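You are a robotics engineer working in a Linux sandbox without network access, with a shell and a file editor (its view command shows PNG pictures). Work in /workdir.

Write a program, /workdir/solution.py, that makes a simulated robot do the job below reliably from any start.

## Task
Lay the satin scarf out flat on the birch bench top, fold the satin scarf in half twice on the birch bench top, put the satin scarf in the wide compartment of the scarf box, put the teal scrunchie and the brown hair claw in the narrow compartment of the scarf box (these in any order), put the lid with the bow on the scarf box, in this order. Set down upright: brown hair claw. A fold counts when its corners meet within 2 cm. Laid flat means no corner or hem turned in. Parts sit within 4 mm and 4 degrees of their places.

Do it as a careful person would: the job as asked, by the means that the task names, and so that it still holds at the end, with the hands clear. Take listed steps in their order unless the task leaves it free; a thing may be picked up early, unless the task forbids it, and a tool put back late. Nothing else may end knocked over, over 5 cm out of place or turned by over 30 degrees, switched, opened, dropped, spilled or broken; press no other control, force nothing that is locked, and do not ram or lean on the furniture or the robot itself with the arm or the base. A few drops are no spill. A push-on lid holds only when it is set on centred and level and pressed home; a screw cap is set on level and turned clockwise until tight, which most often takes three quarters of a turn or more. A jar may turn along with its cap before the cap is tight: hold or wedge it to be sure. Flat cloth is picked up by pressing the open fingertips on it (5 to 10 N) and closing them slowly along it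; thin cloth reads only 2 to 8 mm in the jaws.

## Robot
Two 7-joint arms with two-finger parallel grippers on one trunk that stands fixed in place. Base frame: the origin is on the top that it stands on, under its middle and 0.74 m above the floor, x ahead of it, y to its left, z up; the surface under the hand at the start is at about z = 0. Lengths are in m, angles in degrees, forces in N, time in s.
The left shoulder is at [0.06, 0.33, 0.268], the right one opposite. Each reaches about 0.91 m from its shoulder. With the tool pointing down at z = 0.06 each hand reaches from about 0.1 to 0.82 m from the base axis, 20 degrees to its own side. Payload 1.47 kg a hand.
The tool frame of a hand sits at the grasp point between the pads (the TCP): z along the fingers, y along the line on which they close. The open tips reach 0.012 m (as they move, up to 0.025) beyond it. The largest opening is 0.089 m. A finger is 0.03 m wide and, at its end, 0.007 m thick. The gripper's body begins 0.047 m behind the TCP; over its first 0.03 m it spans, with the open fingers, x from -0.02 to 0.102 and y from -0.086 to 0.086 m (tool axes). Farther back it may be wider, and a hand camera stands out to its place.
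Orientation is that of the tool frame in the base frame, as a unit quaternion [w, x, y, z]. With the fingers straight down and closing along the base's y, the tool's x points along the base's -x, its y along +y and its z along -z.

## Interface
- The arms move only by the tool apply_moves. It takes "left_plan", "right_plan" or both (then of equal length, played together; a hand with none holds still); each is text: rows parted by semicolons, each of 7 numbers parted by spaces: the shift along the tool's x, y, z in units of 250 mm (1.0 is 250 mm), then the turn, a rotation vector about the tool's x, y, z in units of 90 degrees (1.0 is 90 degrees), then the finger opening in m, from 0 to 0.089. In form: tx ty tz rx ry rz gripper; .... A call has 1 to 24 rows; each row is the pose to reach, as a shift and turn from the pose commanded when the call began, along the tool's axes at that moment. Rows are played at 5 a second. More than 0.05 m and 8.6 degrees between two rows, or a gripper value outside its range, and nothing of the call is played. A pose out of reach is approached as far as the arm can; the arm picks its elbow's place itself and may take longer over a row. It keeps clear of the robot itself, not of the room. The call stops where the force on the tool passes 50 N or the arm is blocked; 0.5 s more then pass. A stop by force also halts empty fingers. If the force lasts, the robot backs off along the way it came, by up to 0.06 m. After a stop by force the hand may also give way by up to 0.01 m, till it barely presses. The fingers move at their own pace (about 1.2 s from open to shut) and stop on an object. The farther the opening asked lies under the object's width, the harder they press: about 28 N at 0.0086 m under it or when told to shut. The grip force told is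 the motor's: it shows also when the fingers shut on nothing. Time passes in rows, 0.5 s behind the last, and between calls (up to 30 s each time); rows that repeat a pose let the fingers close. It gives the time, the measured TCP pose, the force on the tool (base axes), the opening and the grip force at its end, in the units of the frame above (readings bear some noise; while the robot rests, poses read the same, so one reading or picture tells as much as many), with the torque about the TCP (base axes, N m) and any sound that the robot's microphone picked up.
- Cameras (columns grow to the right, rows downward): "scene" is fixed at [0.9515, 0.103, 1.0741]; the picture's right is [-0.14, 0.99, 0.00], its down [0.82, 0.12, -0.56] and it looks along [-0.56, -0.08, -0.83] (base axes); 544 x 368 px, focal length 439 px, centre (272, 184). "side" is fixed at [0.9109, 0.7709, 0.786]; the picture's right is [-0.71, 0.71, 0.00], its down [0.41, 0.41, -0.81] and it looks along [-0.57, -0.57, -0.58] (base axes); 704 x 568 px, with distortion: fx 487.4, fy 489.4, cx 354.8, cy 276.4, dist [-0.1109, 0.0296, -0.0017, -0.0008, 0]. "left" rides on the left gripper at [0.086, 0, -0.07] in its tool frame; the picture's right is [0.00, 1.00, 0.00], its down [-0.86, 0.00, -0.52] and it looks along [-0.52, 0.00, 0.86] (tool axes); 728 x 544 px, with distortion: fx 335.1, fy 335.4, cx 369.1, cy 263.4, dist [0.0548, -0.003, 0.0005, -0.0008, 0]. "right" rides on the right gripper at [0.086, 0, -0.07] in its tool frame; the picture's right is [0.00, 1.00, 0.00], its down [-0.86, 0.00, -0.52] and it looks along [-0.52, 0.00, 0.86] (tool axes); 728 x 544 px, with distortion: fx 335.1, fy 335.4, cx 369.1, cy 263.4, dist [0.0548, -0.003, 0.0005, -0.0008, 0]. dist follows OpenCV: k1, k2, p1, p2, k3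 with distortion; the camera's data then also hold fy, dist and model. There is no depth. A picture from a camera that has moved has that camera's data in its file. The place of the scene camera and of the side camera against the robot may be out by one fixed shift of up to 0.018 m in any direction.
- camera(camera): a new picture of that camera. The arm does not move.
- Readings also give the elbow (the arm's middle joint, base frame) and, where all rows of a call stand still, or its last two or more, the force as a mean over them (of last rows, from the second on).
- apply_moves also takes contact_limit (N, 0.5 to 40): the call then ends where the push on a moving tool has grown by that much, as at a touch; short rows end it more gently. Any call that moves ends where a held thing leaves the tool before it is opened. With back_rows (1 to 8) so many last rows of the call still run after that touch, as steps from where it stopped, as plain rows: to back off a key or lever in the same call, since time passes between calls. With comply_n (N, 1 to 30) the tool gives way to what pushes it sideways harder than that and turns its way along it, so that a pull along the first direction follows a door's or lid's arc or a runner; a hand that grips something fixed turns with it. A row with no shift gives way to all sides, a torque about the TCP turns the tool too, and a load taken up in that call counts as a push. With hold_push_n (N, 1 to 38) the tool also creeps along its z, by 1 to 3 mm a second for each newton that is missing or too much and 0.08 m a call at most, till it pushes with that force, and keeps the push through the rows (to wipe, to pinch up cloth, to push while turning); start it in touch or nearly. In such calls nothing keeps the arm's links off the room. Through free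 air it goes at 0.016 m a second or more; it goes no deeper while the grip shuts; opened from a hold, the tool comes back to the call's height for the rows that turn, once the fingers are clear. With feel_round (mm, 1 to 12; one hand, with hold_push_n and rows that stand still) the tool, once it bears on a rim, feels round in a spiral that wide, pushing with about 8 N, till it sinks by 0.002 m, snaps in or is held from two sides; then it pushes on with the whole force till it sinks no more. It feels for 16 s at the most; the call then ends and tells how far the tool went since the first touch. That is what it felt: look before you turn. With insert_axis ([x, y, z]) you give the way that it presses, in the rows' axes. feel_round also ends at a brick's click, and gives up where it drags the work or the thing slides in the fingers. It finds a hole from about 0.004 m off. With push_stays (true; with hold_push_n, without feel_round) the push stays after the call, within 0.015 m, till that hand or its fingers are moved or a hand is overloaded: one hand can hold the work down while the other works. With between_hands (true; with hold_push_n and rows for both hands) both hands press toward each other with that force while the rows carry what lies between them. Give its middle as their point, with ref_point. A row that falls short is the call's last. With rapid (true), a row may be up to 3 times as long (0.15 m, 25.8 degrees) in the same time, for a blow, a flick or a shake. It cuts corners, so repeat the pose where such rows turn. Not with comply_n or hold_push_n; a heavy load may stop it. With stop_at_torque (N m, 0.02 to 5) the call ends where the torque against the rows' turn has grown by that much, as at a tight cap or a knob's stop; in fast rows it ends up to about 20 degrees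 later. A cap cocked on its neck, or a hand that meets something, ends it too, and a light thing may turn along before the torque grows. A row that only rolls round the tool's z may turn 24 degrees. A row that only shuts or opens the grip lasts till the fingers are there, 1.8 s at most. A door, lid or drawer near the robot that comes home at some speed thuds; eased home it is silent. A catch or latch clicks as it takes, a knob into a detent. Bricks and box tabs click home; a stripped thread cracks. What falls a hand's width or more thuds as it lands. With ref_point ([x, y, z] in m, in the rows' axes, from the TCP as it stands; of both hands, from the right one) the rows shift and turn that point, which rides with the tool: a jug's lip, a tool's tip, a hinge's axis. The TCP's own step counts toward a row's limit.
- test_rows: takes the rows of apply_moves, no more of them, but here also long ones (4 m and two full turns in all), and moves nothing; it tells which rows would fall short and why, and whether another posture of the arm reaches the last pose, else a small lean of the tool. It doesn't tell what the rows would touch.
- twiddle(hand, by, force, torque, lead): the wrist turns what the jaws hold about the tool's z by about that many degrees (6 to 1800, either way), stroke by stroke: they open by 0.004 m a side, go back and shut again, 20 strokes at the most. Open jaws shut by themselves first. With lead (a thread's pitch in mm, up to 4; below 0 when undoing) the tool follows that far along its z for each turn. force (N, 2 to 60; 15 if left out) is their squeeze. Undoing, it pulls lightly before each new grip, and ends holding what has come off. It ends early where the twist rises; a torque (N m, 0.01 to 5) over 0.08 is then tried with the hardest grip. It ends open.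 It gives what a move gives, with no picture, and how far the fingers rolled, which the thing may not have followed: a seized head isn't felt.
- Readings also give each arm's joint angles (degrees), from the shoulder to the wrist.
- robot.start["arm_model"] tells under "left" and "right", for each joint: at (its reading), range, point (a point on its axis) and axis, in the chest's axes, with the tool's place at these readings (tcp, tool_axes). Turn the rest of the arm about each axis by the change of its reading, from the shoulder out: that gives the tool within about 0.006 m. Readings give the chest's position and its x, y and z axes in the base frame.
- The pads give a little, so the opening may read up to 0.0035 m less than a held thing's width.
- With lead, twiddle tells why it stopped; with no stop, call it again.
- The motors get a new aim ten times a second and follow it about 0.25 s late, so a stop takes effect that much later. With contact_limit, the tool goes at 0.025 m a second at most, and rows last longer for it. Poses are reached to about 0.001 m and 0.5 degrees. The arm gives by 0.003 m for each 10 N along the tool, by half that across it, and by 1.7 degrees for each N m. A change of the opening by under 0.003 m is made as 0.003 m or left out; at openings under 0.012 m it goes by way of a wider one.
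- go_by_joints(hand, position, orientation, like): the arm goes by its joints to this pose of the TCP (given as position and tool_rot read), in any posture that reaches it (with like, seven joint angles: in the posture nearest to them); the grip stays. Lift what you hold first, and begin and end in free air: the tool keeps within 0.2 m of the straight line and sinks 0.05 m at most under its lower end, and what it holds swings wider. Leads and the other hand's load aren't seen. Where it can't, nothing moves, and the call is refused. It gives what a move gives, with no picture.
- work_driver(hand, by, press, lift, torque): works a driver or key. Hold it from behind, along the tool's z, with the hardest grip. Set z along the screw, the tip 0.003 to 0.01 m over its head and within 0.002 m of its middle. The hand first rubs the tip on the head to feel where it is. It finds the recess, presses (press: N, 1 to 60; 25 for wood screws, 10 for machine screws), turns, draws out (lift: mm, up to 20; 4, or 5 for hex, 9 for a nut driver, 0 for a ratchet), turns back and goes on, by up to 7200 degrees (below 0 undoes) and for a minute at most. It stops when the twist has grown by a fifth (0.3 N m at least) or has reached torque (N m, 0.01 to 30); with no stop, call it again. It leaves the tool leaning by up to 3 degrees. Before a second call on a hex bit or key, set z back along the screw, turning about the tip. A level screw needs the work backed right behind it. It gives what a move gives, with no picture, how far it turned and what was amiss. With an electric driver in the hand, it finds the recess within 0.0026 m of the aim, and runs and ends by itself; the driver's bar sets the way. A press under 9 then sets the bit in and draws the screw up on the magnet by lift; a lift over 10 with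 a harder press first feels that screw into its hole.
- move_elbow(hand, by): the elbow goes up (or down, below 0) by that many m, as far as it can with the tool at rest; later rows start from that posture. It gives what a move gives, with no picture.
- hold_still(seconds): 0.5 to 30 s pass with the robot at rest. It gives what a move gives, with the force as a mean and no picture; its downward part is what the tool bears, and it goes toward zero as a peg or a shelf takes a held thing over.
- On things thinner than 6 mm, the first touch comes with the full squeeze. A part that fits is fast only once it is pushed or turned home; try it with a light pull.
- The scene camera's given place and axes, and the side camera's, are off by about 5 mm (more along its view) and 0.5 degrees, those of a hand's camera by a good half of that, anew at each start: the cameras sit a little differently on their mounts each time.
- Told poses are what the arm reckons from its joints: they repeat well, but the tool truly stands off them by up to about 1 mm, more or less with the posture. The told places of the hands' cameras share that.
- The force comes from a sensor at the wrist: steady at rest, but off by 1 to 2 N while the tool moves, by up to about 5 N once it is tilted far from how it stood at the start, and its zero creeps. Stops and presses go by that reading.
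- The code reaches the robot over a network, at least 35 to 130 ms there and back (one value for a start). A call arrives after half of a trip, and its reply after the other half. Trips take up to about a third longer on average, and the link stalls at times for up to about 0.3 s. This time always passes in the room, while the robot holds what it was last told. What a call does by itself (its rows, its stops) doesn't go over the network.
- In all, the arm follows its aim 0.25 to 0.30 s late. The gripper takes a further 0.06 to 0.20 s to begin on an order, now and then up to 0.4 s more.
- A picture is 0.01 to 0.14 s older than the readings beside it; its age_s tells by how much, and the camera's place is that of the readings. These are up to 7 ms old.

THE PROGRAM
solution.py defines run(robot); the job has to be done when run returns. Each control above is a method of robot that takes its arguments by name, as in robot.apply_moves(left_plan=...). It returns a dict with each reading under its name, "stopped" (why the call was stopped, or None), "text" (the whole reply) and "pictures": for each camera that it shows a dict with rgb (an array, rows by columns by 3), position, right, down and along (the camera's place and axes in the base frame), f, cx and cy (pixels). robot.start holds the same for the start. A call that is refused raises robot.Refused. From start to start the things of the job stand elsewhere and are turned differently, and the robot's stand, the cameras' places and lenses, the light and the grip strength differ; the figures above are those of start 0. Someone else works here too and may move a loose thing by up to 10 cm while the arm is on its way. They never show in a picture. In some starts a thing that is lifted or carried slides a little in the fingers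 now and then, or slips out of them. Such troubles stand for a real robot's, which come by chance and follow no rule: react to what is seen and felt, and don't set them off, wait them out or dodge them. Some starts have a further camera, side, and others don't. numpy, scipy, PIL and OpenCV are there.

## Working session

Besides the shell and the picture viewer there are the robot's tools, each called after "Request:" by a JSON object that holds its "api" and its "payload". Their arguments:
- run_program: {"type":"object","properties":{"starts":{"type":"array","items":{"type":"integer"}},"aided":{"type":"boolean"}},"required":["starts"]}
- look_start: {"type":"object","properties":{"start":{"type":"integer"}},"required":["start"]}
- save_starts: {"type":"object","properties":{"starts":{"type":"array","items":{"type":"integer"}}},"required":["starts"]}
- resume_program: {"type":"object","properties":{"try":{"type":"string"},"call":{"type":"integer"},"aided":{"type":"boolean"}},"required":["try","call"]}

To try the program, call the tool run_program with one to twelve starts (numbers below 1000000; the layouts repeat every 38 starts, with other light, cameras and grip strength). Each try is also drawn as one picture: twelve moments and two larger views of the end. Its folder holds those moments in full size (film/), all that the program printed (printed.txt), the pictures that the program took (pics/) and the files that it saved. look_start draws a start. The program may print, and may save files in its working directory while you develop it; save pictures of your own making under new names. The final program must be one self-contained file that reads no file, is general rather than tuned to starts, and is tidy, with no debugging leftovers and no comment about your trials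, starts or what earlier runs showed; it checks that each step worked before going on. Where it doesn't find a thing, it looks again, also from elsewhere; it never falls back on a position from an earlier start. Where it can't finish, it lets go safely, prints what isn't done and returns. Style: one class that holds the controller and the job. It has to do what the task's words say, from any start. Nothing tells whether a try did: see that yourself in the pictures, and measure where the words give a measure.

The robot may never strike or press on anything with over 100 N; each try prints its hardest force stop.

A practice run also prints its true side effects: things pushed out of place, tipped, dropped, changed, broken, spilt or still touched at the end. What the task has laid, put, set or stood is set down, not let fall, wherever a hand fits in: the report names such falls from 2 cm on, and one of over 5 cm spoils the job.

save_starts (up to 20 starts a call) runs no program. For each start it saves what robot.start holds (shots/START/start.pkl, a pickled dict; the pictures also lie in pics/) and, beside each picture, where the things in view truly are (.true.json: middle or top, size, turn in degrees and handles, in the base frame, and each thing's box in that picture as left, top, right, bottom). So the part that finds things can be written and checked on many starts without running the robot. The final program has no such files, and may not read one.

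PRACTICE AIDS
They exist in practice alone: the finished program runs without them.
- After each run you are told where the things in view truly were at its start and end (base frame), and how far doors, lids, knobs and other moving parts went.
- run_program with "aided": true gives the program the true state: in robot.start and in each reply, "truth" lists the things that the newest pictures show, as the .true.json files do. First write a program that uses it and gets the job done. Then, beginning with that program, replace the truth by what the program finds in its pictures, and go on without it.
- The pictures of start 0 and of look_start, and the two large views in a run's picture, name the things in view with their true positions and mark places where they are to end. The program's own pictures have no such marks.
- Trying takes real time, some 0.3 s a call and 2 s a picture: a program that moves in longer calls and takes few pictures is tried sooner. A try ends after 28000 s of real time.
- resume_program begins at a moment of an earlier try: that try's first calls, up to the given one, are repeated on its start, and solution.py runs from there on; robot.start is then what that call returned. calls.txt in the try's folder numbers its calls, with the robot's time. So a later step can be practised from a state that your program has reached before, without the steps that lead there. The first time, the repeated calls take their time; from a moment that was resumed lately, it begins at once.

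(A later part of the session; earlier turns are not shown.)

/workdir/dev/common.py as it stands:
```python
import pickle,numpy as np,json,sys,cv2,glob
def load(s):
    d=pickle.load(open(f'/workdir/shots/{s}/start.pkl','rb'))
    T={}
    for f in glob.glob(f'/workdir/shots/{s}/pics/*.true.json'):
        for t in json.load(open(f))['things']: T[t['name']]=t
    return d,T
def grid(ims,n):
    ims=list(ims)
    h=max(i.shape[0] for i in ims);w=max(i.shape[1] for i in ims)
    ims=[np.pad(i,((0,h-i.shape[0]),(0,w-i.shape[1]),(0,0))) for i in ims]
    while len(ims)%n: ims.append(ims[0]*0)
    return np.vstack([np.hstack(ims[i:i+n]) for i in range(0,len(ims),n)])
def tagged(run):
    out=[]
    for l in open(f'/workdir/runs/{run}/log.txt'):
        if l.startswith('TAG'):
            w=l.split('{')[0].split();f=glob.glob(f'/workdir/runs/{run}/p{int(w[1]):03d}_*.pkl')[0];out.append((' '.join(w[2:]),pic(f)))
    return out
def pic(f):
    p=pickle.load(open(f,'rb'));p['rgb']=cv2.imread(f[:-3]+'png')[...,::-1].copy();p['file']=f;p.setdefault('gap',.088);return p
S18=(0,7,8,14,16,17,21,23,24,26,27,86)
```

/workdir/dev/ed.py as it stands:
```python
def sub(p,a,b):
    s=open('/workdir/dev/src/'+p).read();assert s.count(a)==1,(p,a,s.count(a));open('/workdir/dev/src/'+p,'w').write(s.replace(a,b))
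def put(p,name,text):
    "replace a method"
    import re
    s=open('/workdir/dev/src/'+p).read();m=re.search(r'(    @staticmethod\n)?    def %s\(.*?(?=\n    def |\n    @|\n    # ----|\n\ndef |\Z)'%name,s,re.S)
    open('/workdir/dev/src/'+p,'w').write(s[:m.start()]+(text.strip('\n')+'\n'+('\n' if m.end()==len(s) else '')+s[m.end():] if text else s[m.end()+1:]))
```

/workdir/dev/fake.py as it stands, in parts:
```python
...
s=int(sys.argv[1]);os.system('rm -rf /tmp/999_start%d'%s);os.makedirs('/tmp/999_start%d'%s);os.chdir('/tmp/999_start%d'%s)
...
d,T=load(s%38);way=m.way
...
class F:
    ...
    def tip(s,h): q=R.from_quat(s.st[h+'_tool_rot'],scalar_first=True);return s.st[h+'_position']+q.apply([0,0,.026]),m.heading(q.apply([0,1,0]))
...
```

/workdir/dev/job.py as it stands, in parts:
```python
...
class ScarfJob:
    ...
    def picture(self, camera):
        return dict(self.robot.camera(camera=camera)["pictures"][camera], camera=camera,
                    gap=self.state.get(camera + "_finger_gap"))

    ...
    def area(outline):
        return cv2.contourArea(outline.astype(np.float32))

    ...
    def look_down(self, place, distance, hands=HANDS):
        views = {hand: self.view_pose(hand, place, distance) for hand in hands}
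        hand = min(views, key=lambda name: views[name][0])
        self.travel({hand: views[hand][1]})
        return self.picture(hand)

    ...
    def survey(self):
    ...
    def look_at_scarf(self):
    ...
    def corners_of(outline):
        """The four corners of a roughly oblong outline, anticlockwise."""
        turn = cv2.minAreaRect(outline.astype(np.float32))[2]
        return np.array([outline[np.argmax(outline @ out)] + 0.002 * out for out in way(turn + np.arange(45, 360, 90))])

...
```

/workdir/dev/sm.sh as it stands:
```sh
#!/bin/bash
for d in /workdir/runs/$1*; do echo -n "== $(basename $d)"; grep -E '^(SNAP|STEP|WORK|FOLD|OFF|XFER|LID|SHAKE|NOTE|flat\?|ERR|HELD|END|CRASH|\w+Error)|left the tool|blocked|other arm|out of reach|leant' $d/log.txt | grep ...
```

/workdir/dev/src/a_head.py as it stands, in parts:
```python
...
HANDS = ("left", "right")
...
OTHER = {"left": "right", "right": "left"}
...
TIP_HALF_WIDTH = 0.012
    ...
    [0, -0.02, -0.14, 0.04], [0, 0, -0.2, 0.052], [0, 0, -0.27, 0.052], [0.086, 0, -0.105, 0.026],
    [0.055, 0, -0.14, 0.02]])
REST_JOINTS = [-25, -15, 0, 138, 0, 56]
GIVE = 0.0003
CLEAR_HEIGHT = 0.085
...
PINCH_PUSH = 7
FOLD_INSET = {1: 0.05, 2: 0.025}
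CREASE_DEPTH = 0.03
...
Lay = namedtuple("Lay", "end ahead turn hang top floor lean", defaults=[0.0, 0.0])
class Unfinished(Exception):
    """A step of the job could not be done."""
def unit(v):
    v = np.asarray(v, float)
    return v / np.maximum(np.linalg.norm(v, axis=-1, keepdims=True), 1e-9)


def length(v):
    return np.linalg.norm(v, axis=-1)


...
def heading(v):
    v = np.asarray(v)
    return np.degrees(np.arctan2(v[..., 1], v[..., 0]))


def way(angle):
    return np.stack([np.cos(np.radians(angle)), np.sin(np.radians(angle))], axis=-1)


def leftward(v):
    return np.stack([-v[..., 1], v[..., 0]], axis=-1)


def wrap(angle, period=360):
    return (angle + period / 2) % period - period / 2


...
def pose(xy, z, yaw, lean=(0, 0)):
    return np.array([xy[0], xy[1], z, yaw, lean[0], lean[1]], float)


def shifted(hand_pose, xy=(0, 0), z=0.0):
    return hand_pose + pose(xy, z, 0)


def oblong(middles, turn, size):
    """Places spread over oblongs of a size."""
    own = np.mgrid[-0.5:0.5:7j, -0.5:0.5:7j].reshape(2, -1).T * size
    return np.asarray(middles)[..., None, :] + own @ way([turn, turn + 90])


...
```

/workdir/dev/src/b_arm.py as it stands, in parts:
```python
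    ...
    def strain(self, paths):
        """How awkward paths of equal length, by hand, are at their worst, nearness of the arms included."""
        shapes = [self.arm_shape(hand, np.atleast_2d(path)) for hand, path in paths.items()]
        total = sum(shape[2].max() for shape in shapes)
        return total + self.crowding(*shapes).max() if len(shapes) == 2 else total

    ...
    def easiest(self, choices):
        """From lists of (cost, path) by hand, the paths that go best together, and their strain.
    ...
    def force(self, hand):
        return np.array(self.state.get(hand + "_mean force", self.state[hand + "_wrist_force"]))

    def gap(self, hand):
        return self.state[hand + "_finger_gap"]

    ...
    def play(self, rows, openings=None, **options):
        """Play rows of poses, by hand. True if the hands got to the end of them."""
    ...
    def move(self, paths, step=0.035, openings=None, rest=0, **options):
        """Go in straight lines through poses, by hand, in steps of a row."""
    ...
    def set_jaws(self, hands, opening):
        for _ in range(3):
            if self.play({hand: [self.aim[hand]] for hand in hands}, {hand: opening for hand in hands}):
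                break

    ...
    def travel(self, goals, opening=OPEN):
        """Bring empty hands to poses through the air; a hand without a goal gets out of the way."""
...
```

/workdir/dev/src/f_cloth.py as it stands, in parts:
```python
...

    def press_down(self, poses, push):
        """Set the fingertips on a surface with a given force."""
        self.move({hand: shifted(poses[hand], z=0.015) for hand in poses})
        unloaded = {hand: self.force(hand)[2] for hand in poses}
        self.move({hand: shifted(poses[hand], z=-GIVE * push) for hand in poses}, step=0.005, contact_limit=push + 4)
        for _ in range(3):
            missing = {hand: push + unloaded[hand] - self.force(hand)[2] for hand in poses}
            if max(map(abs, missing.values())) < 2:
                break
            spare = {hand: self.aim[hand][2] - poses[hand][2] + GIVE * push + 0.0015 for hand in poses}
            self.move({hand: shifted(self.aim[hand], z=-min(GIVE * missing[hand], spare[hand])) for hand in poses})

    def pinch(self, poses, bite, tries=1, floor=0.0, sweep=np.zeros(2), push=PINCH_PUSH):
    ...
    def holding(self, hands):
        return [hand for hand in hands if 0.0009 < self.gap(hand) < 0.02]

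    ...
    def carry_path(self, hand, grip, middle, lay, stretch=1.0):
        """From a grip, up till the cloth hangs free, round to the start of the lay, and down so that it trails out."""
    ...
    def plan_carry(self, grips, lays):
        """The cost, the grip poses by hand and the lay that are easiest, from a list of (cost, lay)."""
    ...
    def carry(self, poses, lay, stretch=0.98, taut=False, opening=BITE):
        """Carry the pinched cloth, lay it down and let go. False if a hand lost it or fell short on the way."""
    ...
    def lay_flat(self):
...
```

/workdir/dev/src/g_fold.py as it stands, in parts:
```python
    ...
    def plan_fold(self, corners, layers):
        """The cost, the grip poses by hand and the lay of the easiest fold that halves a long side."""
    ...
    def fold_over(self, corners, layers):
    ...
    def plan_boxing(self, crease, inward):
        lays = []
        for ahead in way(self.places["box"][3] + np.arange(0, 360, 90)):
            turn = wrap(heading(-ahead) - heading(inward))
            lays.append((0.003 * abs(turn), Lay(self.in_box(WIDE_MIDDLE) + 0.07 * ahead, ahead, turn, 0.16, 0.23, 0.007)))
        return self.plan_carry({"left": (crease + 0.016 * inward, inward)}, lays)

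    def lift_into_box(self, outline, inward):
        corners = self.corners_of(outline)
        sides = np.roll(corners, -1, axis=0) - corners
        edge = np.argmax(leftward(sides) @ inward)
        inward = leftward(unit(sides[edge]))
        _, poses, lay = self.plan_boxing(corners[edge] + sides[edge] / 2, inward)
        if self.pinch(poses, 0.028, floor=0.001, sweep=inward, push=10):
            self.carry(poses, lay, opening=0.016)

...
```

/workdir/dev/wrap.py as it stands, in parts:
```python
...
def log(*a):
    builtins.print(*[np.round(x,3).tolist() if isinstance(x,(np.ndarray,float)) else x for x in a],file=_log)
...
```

View /workdir/dev/m.png

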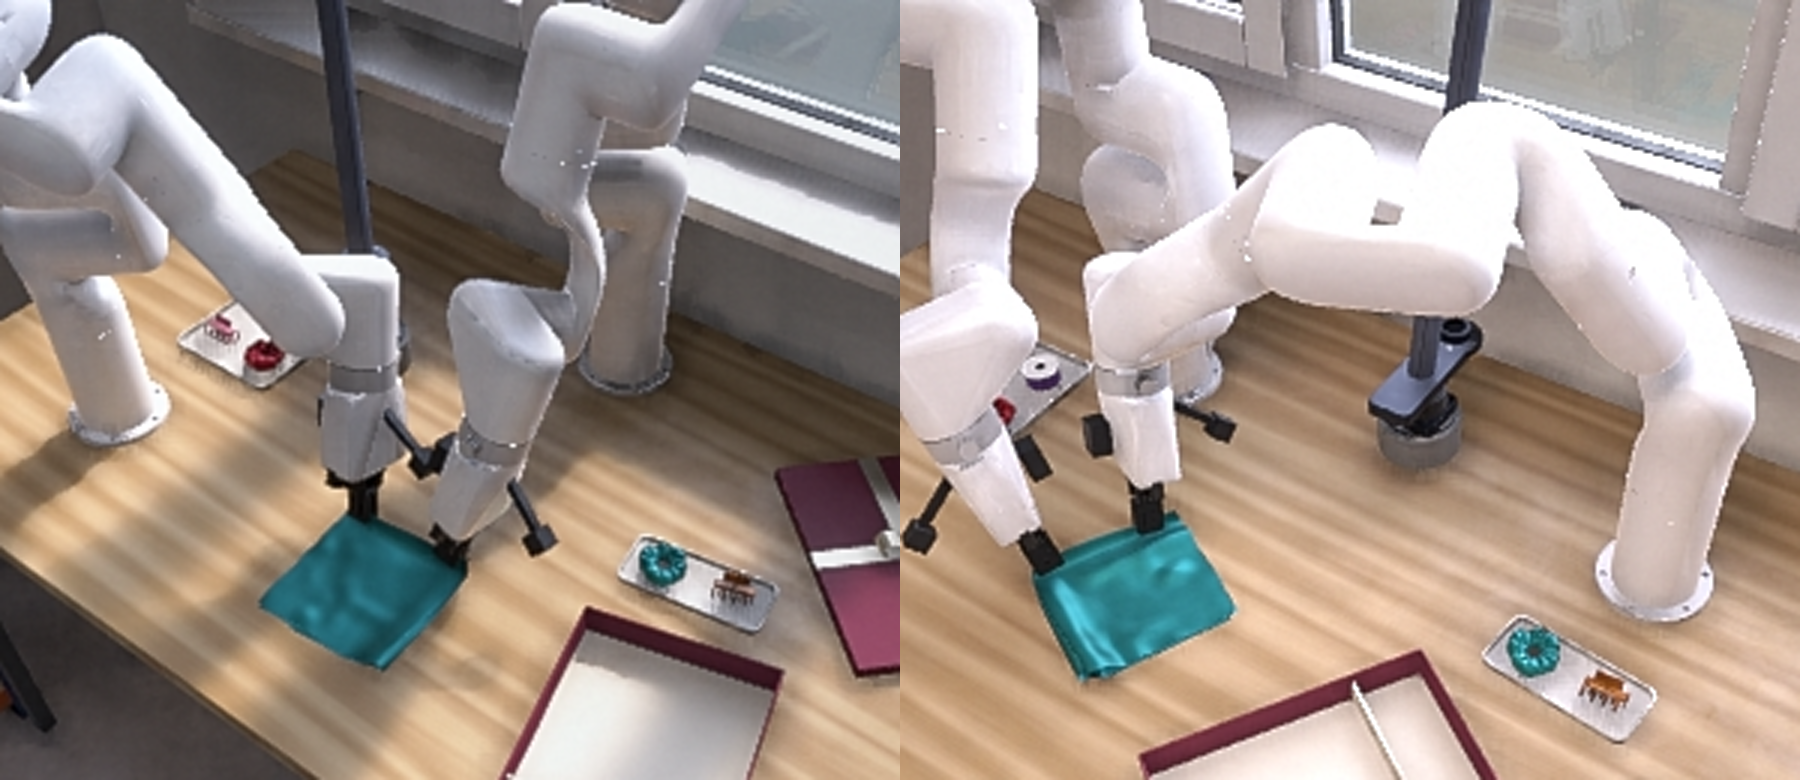

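```bash
cd /workdir/dev; cat ed.py; cat fake.py; python3 - <<'E'
from ed import *
sub('a_head.py',"    [0.055, 0, -0.14, 0.02]])","    [0.055, 0, -0.14, 0.02], [-0.048, 0, -0.16, 0.028]])")
sub('a_head.py','''def oblong(middles''','''def tip_reach(opening):
    """The fingers swing on an arc: how far their tips stand out at an opening."""
    return np.sqrt(0.055**2 - (opening / 2 - 0.009) ** 2)


def oblong(middles''')
put('f_cloth.py','pinch','''    def pinch(self, poses, bite, tries=1, floor=0.0, sweeps=None, push=PINCH_PUSH):
        """Pinch up cloth at the given poses; gives the hands that hold some.

        With a sweep, one finger stays put and pins the cloth while the other goes that way and ploughs it up.
        """
        sweeps = {hand: (sweeps or {}).get(hand, np.zeros(2)) for hand in poses}
        starts = {hand: shifted(poses[hand], -sweeps[hand] * bite / 2, floor) for hand in poses}
        self.travel({hand: shifted(starts[hand], z=CLEAR_HEIGHT) for hand in poses}, bite)
        empty = list(poses)
        for attempt in range(tries):
            if attempt:
                bite += 0.016
                self.set_jaws(empty, bite)
            self.press_down({hand: shifted(starts[hand], z=tip_reach(bite) - tip_reach(0)) for hand in empty}, push)
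            openings = np.r_[np.arange(bite - 0.004, 0.01, -0.004), 0, 0]
            rises = np.maximum.accumulate(tip_reach(openings)) - tip_reach(bite) - 0.0003
            rows = {hand: [self.aim[hand] + pose(sweeps[hand] * (bite - opening) / 2, rise, 0.6 * (-1) ** row * (opening > 0))
                           for row, (opening, rise) in enumerate(zip(openings, rises))] for hand in empty}
            if not self.play(rows, {hand: openings for hand in empty}):
                self.set_jaws(empty, 0.0)
            self.move({hand: shifted(self.aim[hand], z=0.014) for hand in empty}, step=0.007)
            empty = [hand for hand in poses if not self.holding([hand])]
            if not empty:
                break
        return self.holding(poses)
''')
put('f_cloth.py','press_down','''    def press_down(self, poses, push):
        """Set the fingertips on a surface with a given force."""
        self.move({hand: shifted(poses[hand], z=0.015) for hand in poses})
        unloaded = {hand: self.force(hand)[2] for hand in poses}
        self.move({hand: shifted(poses[hand], z=-GIVE * push) for hand in poses}, step=0.005, contact_limit=push + 4)
        for _ in range(3):
            deeper = {hand: min(GIVE * (push + unloaded[hand] - self.force(hand)[2]),
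                                self.aim[hand][2] - poses[hand][2] + GIVE * push + 0.003) for hand in poses}
            if max(map(abs, deeper.values())) < 2 * GIVE:
                break
            self.move({hand: shifted(self.aim[hand], z=-deeper[hand]) for hand in poses})
''')
sub('g_fold.py','floor=0.001, sweep=inward, push=10','floor=0.001, sweeps={"left": inward}, push=10')
sub('g_fold.py','self.pinch(poses, 0.028,','self.pinch(poses, CREASE_DEPTH + 0.01,')
sub('g_fold.py','crease + 0.016 * inward','crease + CREASE_DEPTH * inward')
sub('g_fold.py','0.07 * ahead, ahead, turn, 0.16, 0.23, 0.007)','0.066 * ahead, ahead, turn, 0.155, 0.23, 0.007, 10)')
sub('a_head.py','{1: 0.05, 2: 0.025}','{1: 0.06, 2: 0.025}')
E
cat > e14.py <<'E'


JOB=[]
def mm(v): return str(np.int32(np.round(np.array(v)*1e3)).tolist()).replace(',','')
class Dev(ScarfJob):
    def tc(s): return np.array(s.robot.T['satin scarf']['own_corners'])
    def errs(s): return np.sort([length(a-b) for a,b in itertools.combinations(s.tc(),2)])
    def lies_flat(s,o):
        log('flat?',round(s.area(o)/.1225,2));r=super().lies_flat(o)
        if not r and s.robot.t>300: raise Unfinished('cap')
        return r
    def held(s,hs): return ['%.1f/%.0f'%(s.gap(h)*1e3,s.state[h+'_finger_force']) for h in hs]
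    def pinch(s,poses,*a,**k):
        r=super().pinch(poses,*a,**k);s.got=s.held(poses);return r
    def close(s,tag,d=.22): s.look_down(s.robot.T['satin scarf']['centre'][:2],d);log('TAG',s.robot.n,tag)
    def frame(s):
        C=s.tc()[:,:2];M=C.mean(0);j=np.argmax(length(C-C[0]));u=unit(C[j]-C[0]);hi=(C-M)@u>0
        u=unit(C[hi].mean(0)-C[~hi].mean(0));v=leftward(u)
        if v@(np.array(s.robot.T['satin scarf']['centre'][:2])-M)<0: u,v=-u,-v
        return M,u,v
    def grips2(s,at,inset,lean,depth=0):
        M,u,v=s.frame();M=M+at*u;best=(np.inf,)
        def P(p,out,lean,yaw): return pose(p-(lean>0)*.6*TIP_HALF_WIDTH*out,TIP_HALF_WIDTH*np.sin(np.radians(lean)),yaw,lean*out)
        h=P(M+depth*v,-v,0,heading(u))+pose((0,0),0,0,-v*lean) if depth else P(M+inset*v,-v,lean,heading(-v))
        for H in HANDS:
            c,p=s.easiest({H:[(0,h)],OTHER[H]:[(.1*l,P(M+.145*v,v,l,heading(v))) for l in (9,18)]})
            if c<best[0]: best=(c,{k:x[0] for k,x in p.items()},H)
        return *best,u,v
    def trial(s,at,R):
        if R.random()<.22: depth,bite,lean=((.043,.039,0),(.04,.052,1))[R.integers(2)];push,sw,inset=R.choice([8,14]),0,0
        else:
            depth=0;bite,push,sw=R.choice([.036,.052,.07]),R.choice([6,11,20]),int(R.random()<.3);inset,lean=((.008,0),(.025,0),(.025,9))[R.integers(3)]
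        c,P,H,u,v=s.grips2(at,inset,lean,depth)
        if c>12: log('NOTE skip',round(float(c),1));return
        C0=s.tc();o=np.argsort(2*((C0[:,:2]-C0[:,:2].mean(0))@u>0)+~s.tops)
        sweeps={H:v if depth else sw*u,OTHER[H]:sw*u}
        s.pinch({h:shifted(P[h],sw*u*bite/2) for h in P},float(bite),sweeps=sweeps,push=int(push))
        s.move({h:shifted(s.aim[h],z=.016) for h in P},step=.008);s.picture(H);log('TAG',s.robot.n,'trial')
        log('TRIAL',s.robot.n,mm([at,depth,bite,inset]),'push',push,'sw',sw,'lean',lean,*s.held(P),'moved',mm((s.tc()-C0)[o,:2]@u),'uv',np.r_[P[H][:2],v])
        s.move({h:shifted(s.aim[h],z=P[h][2]+.001-s.aim[h][2]) for h in P},step=.015)
        op=np.linspace(.012,bite,5)
        s.play({h:[s.aim[h]+pose(-sweeps[h]*x/2,tip_reach(x)-tip_reach(0),.6*(-1)**i) for i,x in enumerate(op)] for h in P},{h:op for h in P})
        s.move({h:shifted(s.aim[h],z=.08) for h in P},step=.04);s.picture(H)
    def relay(s):
        o=s.look_at_scarf()[0];M,u,v=s.frame();c=s.corners_of(o);c=c[np.argsort(c@v)[2:]];w=unit(c[::-1]-c);lays=[]
        for a in way(s.work_turn+np.arange(0,360,90)):
            t=wrap(heading(a)-heading(v));lays.append((.05*abs(t),Lay(s.work_place+.06*a,a,t,.15,.19,lean=15)))
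        k,P,lay=min((s.plan_carry({h:(p,-v) for h,p in zip(hs,c+.05*w-.03*v)},lays) for hs in (HANDS,HANDS[::-1])),key=lambda p:p[0])
        e=s.errs()[1]
        if len(s.pinch(P,.04,sweeps={h:-v for h in P},push=9))==2: s.carry(P,lay,taut=True,opening=.02)
        else: s.set_jaws(P,.04)
        s.picture('scene');log('RELAY',*s.got,mm([e,s.errs()[1]]))
def main(robot,start):
    j=Dev(robot);JOB.append(j);R=np.random.default_rng(start)
    j.survey()
    for _ in range(3):
        if j.attempt(j.make_room) is None: break
    c=j.corners_of(j.lay_flat());k,P,lay=j.plan_fold(c,1);C=j.tc()[:,:2];j.tops=(C-C.mean(0))@way(heading(lay.ahead)-lay.turn)<0
    j.fold_over(c,1);j.picture('scene');log('FOLD 1 t=%.0f'%robot.t,*j.got,mm(j.errs()[1]))
    while robot.t<430 and j.errs()[1]<.06:
        for at in (0,.075,-.075): j.trial(at,R)
        j.relay()
    if j.errs()[1]>.06: return
    bite=(.052,.07)[start//38%2];c,P,H,u,v=j.grips2(0,.025,9)
    lays=[(0,Lay(j.work_place+.06*a,a,0,.178-bite/2,.19,lean=15)) for a in (u,-u)];M=np.mean([p[:2] for p in P.values()],0)
    lay=min(lays,key=lambda l:j.strain({h:j.carry_path(h,P[h],M,l[1]) for h in P}))[1];j.scarf_place=M
    j.pinch(P,bite,push=11);j.carry(P,lay,stretch=.99);j.close('fold2');log('FOLD 2',bite,*j.got,mm(j.errs()[5]))
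    if j.errs()[5]<.06:
        j.lift_into_box(j.look_at_scarf()[0],-lay.ahead);j.close('xfer');log('XFER',*j.got,mm(j.errs()[5]))
E
sed -i 's/SNAP|STEP/SNAP|RELAY|STEP/' sm.sh; ./mk.sh e14.py
```

```text
def sub(p,a,b):
    s=open('/workdir/dev/src/'+p).read();assert s.count(a)==1,(p,a,s.count(a));open('/workdir/dev/src/'+p,'w').write(s.replace(a,b))
def put(p,name,text):
    "replace a method"
    import re
    s=open('/workdir/dev/src/'+p).read();m=re.search(r'(    @staticmethod\n)?    def %s\(.*?(?=\n    def |\n    @|\n    # ----|\n\ndef |\Z)'%name,s,re.S)
    open('/workdir/dev/src/'+p,'w').write(s[:m.start()]+(text.strip('\n')+'\n'+('\n' if m.end()==len(s) else '')+s[m.end():] if text else s[m.end()+1:]))
# kinematic stand-in with a crude renderer: catches exceptions before a real run
import sys,os,re,types
from common import *
from scipy.spatial.transform import Rotation as R
import importlib.util
s=int(sys.argv[1]);os.system('rm -rf /tmp/999_start%d'%s);os.makedirs('/tmp/999_start%d'%s);os.chdir('/tmp/999_start%d'%s)
sp=importlib.util.spec_from_file_location('sol','/workdir/solution.py');m=importlib.util.module_from_spec(sp);sys.dont_write_bytecode=True;sp.loader.exec_module(m)
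d,T=load(s%38);way=m.way
def rect(c,yaw,a,b,z): return np.c_[m.oblong(np.array(c[:2]),yaw,(a,b))[[0,42,48,6]],[z]*4]
class F:
    Refused=type('Refused',(Exception,),{})
    def __init__(s): s.start=dict(d,truth=list(T.values()));s.st={k:v for k,v in d.items() if k!='pictures'};s.C=np.array(T['satin scarf']['corners'])[:,:2];s.held={};s.stage=0;s.j=m.ScarfJob(s);s.p0=None
    def tip(s,h): q=R.from_quat(s.st[h+'_tool_rot'],scalar_first=True);return s.st[h+'_position']+q.apply([0,0,.026]),m.heading(q.apply([0,1,0]))
    def move_elbow(s,**k): return s.st
    hold_still=move_elbow
    def apply_moves(s,**k):
        st=dict(s.st,stopped=None,text='');old={h:s.tip(h) for h in m.HANDS};shut={}
        for h in m.HANDS:
            if h+'_plan' in k:
                rows=np.array([[float(x) for x in r.split()] for r in k[h+'_plan'].split(';')]);assert len(rows)<=24
                z=np.vstack([np.zeros(7),rows]);f=3 if k.get('rapid') else 1;rr=R.from_rotvec(z[:,3:6]*np.pi/2)
                a=np.linalg.norm(np.diff(z[:,:3],axis=0),axis=1).max()*.25;b=np.degrees((rr[:-1].inv()*rr[1:]).magnitude().max())
                assert a<=.05*f and b<=8.6*f,(a,b)
                q=R.from_quat(st[h+'_tool_rot'],scalar_first=True);st[h+'_position']=list(st[h+'_position']+q.apply(rows[-1,:3]*.25));st[h+'_tool_rot']=list((q*rr[-1]).as_quat(scalar_first=True))
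                st[h+'_finger_gap']=rows[-1,6];n=len(rows);shut[h]=rows[-1,6]==0;st[h+'_elbow']=[.06,.33*m.SIDE[h],.56]
                J=list(st[h+'_joint angles']);sh=np.array([.06,.33*m.SIDE[h]])
                dy=np.degrees((q*rr[1:]*(q*rr[:-1]).inv()).as_rotvec()[:,2].sum())-(m.heading(np.array(st[h+'_position'][:2])-sh)-m.heading(np.array(s.st[h+'_position'][:2])-sh))
                J[6]+=m.SIDE[h]*dy;st[h+'_joint angles']=J
        st['time_s']+=.2*n+.6;s.st=st;cloth=[h for h in s.held if s.held[h]=='cloth']
        for h in shut:
            p,y=s.tip(h)
            if not shut[h]: s.held.pop(h,0);continue
            if h not in s.held: s.held[h]=next((n for n in('scarf box lid','brown hair claw','teal scrunchie') if m.length(p[:2]-T[n]['centre'][:2])<.012),'cloth');s.p0=np.mean([s.tip(x)[0][:2] for x in shut],0)
            elif s.held[h]!='cloth': t=T[s.held[h]];t['centre']=list(t['centre']+p-old[h][0]);t['yaw']=t.get('yaw',0)+y-old[h][1]
            st[h+'_finger_gap']=.003 if s.held[h] in('cloth','teal scrunchie') else .024
        if cloth and not s.held:
            J=m.JOB[0];u=m.unit(np.mean([s.tip(x)[0][:2] for x in cloth],0)-s.p0);s.stage+=1
            if s.stage==1: s.C=rect(J.work_place,J.work_turn+2,.35,.35,0)[:,:2]
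            elif s.stage<4: s.C=rect(J.work_place,m.heading(J.fold_way),.175,.35/(s.stage-1),0)[:,:2]
            else: w=T['wide compartment of the scarf box'];s.C=rect(w['top'],w['yaw'],.175,.175,0)[:,:2]
            T["satin scarf"]["own_corners"]=np.c_[s.C[[[0,1,2,3],[0,0,3,3],[0]*4][min(s.stage-1,2)]],[0]*4].tolist()
        return st
    def camera(s,camera):
        p=dict(d['pictures'][camera])
        if camera in m.HANDS:
            q=R.from_quat(s.st[camera+'_tool_rot'],scalar_first=True);p.update(position=list(s.st[camera+'_position']+q.apply([.086,0,-.07])),right=list(q.apply([0,1,0])),down=list(q.apply([-.857,0,-.515])),along=list(q.apply([-.515,0,.857])),camera=camera)
            im=np.full(p['rgb'].shape,128,np.uint8)
            def poly(P,c):
                P=np.vstack([np.linspace(a,b,30) for a,b in zip(P,np.roll(P,-1,0))]);cv2.fillPoly(im,[np.int32(np.clip(s.j.to_pixels(p,P[:,:2],P[:,2]),-3e4,3e4)*16)],c,cv2.LINE_8,4)
            def walls(t,a,b,z0,z1):
                A,B=rect(t['centre'],t['yaw'],a,b,z0),rect(t['centre'],t['yaw'],a,b,z1)
                for i in range(4): poly(np.array([A[i-1],A[i],B[i],B[i-1]]),(150,70,100))
            b=T['birch bench top']
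            for c in m.oblong(np.array(b['top'][:2]),b['yaw'],np.array(b['size'])*6/7):
                if (np.r_[c,0]-p['position'])@p['along']>-.02: poly(rect(c,b['yaw'],b['size'][0]/7,b['size'][1]/7,0),(210,185,145))
            b=T['scarf box'];poly(rect(b['centre'],b['yaw'],.21,.284,.004),(230,228,225));walls(b,.216,.29,.003,.041);walls(b,.21,.284,.004,.041);walls(b,.213,.287,.004,.041)
            n=T['narrow compartment of the scarf box'];c=np.array(b['centre'][:2]);c=c+(n['top'][:2]-c)*.0695/.106
            for z in np.arange(.004,.037,.002):poly(rect(c,n['yaw'],.21,.002,z),(220,218,215))
            poly(np.c_[s.C,[.001]*4],(20,140,150));t=T['brown hair claw'];poly(rect(t['centre'],t['yaw'],.045,.022,t['centre'][2]),(140,85,30))
            c=T['teal scrunchie']['centre'];poly(np.c_[c[:2]+.027*way(np.arange(0,360,30)),[c[2]]*12],(20,140,150))
            t=T['scarf box lid'];z=t['centre'][2]-.021;walls(t,.2245,.2985,z+.003,z+.0165);poly(rect(t['centre'],t['yaw'],.2245,.2985,z+.0165),(150,70,100))
            for a,b in((.2245,.023),(.023,.2985)):poly(rect(t['centre'],t['yaw'],a,b,z+.0165),(225,220,200))
            p['rgb']=im
        return {'pictures':{camera:p},'truth':list(T.values())}
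m.run(F());os.system("grep -v '^    #' log.txt | cut -c1-200|grep -v -e '^  pic' -e '^>' -e '^<' -e '^   !' -e ^SNAP -e ^OFF -e ^TAG -e ^HELD | tr '\n' ' '; echo")
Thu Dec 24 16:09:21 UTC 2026
```

```bash
cd /workdir/dev; time python3 fake.py 456 | cut -c1-2500
```

```text
flat? 0.28 flat? 1.0 FOLD 1 t=78 3.0/0 3.0/0 0 TRIAL 66 [0 0 52 25] push 11 sw 1 lean 9 3.0/0 3.0/0 moved [0 0 0 0] uv [0.465, -0.16, -1.0, -0.0] CRASH Traceback (most recent call last):   File "/workdir/solution.py", line 1311, in run     try: main(spy,start)          ~~~~^^^^^^^^^^^   File "/workdir/solution.py", line 1374, in main     for at in (0,.075,-.075): j.trial(at,R)                               ~~~~~~~^^^^^^   File "/workdir/solution.py", line 1346, in trial     c,P,H,u,v=s.grips2(at,inset,lean,depth)               ~~~~~~~~^^^^^^^^^^^^^^^^^^^^^   File "/workdir/solution.py", line 1339, in grips2     c,p=s.easiest({H:[(0,h)],OTHER[H]:[(.1*l,P(M+.145*v,v,l,heading(v))) for l in (9,18)]})         ~~~~~~~~~^^^^^^^^^^^^^^^^^^^^^^^^^^^^^^^^^^^^^^^^^^^^^^^^^^^^^^^^^^^^^^^^^^^^^^^^^^   File "/workdir/solution.py", line 236, in easiest     shape = self.arm_shape(hand, turned)   File "/workdir/solution.py", line 168, in arm_shape     axes = self.rotation(poses).as_matrix()            ~~~~~~~~~~~~~^^^^^^^   File "/workdir/solution.py", line 151, in rotation     return lean * Rotation.from_euler("ZX", np.stack([poses[..., 3], zero + 180], axis=-1), degrees=True)            ~~~~~^~~~~~~~~~~~~~~~~~~~~~~~~~~~~~~~~~~~~~~~~~~~~~~~~~~~~~~~~~~~~~~~~~~~~~~~~~~~~~~~~~~~~~~~~   File "scipy/spatial/transform/_rotation.pyx", line 2692, in scipy.spatial.transform._rotation.Rotation.__mul__   File "scipy/spatial/transform/_rotation.pyx", line 870, in scipy.spatial.transform._rotation.Rotation.__init__ ValueError: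 Found zero norm quaternions in `quat`.  END t=93 wall=6 
crash/workdir/solution.py:1331: RuntimeWarning: Mean of empty slice.
  u=unit(C[hi].mean(0)-C[~hi].mean(0));v=leftward(u)
numpy/_core/_methods.py:136: RuntimeWarning: invalid value encountered in divide
  ret = um.true_divide(

real	0m7.234s
user	0m6.631s
sys	0m0.431s
```

```bash
cd /workdir/dev; python3 - <<'E'
s=open('fake.py').read()
s=s.replace("        if cloth and not s.held:\n","        s.top=max([getattr(s,'top',0)]+[s.tip(h)[0][2] for h in s.held]) if cloth else 0\n        if cloth and not s.held and s.top>.1 and not(s.stage==2 and st['time_s']<float(os.environ.get('HOLD',0))):\n")
open('fake.py','w').write(s)
E
time HOLD=440 python3 fake.py 456 | cut -c1-3500
```

```text
flat? 0.28 flat? 1.0 FOLD 1 t=78 3.0/0 3.0/0 0 TRIAL 66 [0 0 52 25] push 11 sw 1 lean 9 3.0/0 3.0/0 moved [0 0 0 0] uv [0.465, -0.16, -1.0, -0.0] TRIAL 79 [75 0 70 8] push 6 sw 0 lean 0 3.0/0 3.0/0 moved [0 0 0 0] uv [0.49, -0.085, -1.0, -0.0] TRIAL 91 [-75 0 70 8] push 11 sw 0 lean 0 3.0/0 3.0/0 moved [0 0 0 0] uv [0.49, -0.235, -1.0, -0.0] RELAY 3.0/0 3.0/0 [0 0] TRIAL 119 [0 0 36 25] push 11 sw 0 lean 0 3.0/0 3.0/0 moved [0 0 0 0] uv [0.472, -0.16, -1.0, -0.0] TRIAL 132 [75 0 36 25] push 11 sw 0 lean 9 3.0/0 3.0/0 moved [0 0 0 0] uv [0.465, -0.085, -1.0, -0.0] TRIAL 145 [-75 0 70 8] push 6 sw 0 lean 0 3.0/0 3.0/0 moved [0 0 0 0] uv [0.49, -0.235, -1.0, -0.0] RELAY 3.0/0 3.0/0 [0 0] TRIAL 173 [0 0 52 8] push 6 sw 1 lean 0 3.0/0 3.0/0 moved [0 0 0 0] uv [0.49, -0.16, -1.0, -0.0] TRIAL 185 [75 0 70 25] push 20 sw 0 lean 0 3.0/0 3.0/0 moved [0 0 0 0] uv [0.472, -0.085, -1.0, -0.0] TRIAL 197 [-75 0 52 25] push 11 sw 0 lean 9 3.0/0 3.0/0 moved [0 0 0 0] uv [0.465, -0.235, -1.0, -0.0] RELAY 3.0/0 3.0/0 [0 0] TRIAL 225 [0 0 70 25] push 20 sw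 0 lean 9 3.0/0 3.0/0 moved [0 0 0 0] uv [0.465, -0.16, -1.0, -0.0] TRIAL 237 [75 0 52 25] push 20 sw 1 lean 9 3.0/0 3.0/0 moved [0 0 0 0] uv [0.465, -0.085, -1.0, -0.0] TRIAL 249 [-75 0 70 8] push 20 sw 0 lean 0 3.0/0 3.0/0 moved [0 0 0 0] uv [0.49, -0.235, -1.0, -0.0] RELAY 3.0/0 3.0/0 [0 0] TRIAL 278 [0 0 70 25] push 6 sw 0 lean 9 3.0/0 3.0/0 moved [0 0 0 0] uv [0.465, -0.16, -1.0, -0.0] TRIAL 291 [75 0 70 25] push 6 sw 1 lean 0 3.0/0 3.0/0 moved [0 0 0 0] uv [0.472, -0.085, -1.0, -0.0] TRIAL 304 [-75 40 52 0] push 14 sw 0 lean 1 3.0/0 3.0/0 moved [0 0 0 0] uv [0.458, -0.235, -1.0, -0.0] RELAY 3.0/0 3.0/0 [0 0] FOLD 2 0.052 3.0/0 3.0/0 0 XFER 3.0/0 0 END t=483 wall=8 
real	0m9.038s
user	0m8.850s
sys	0m0.372s
```

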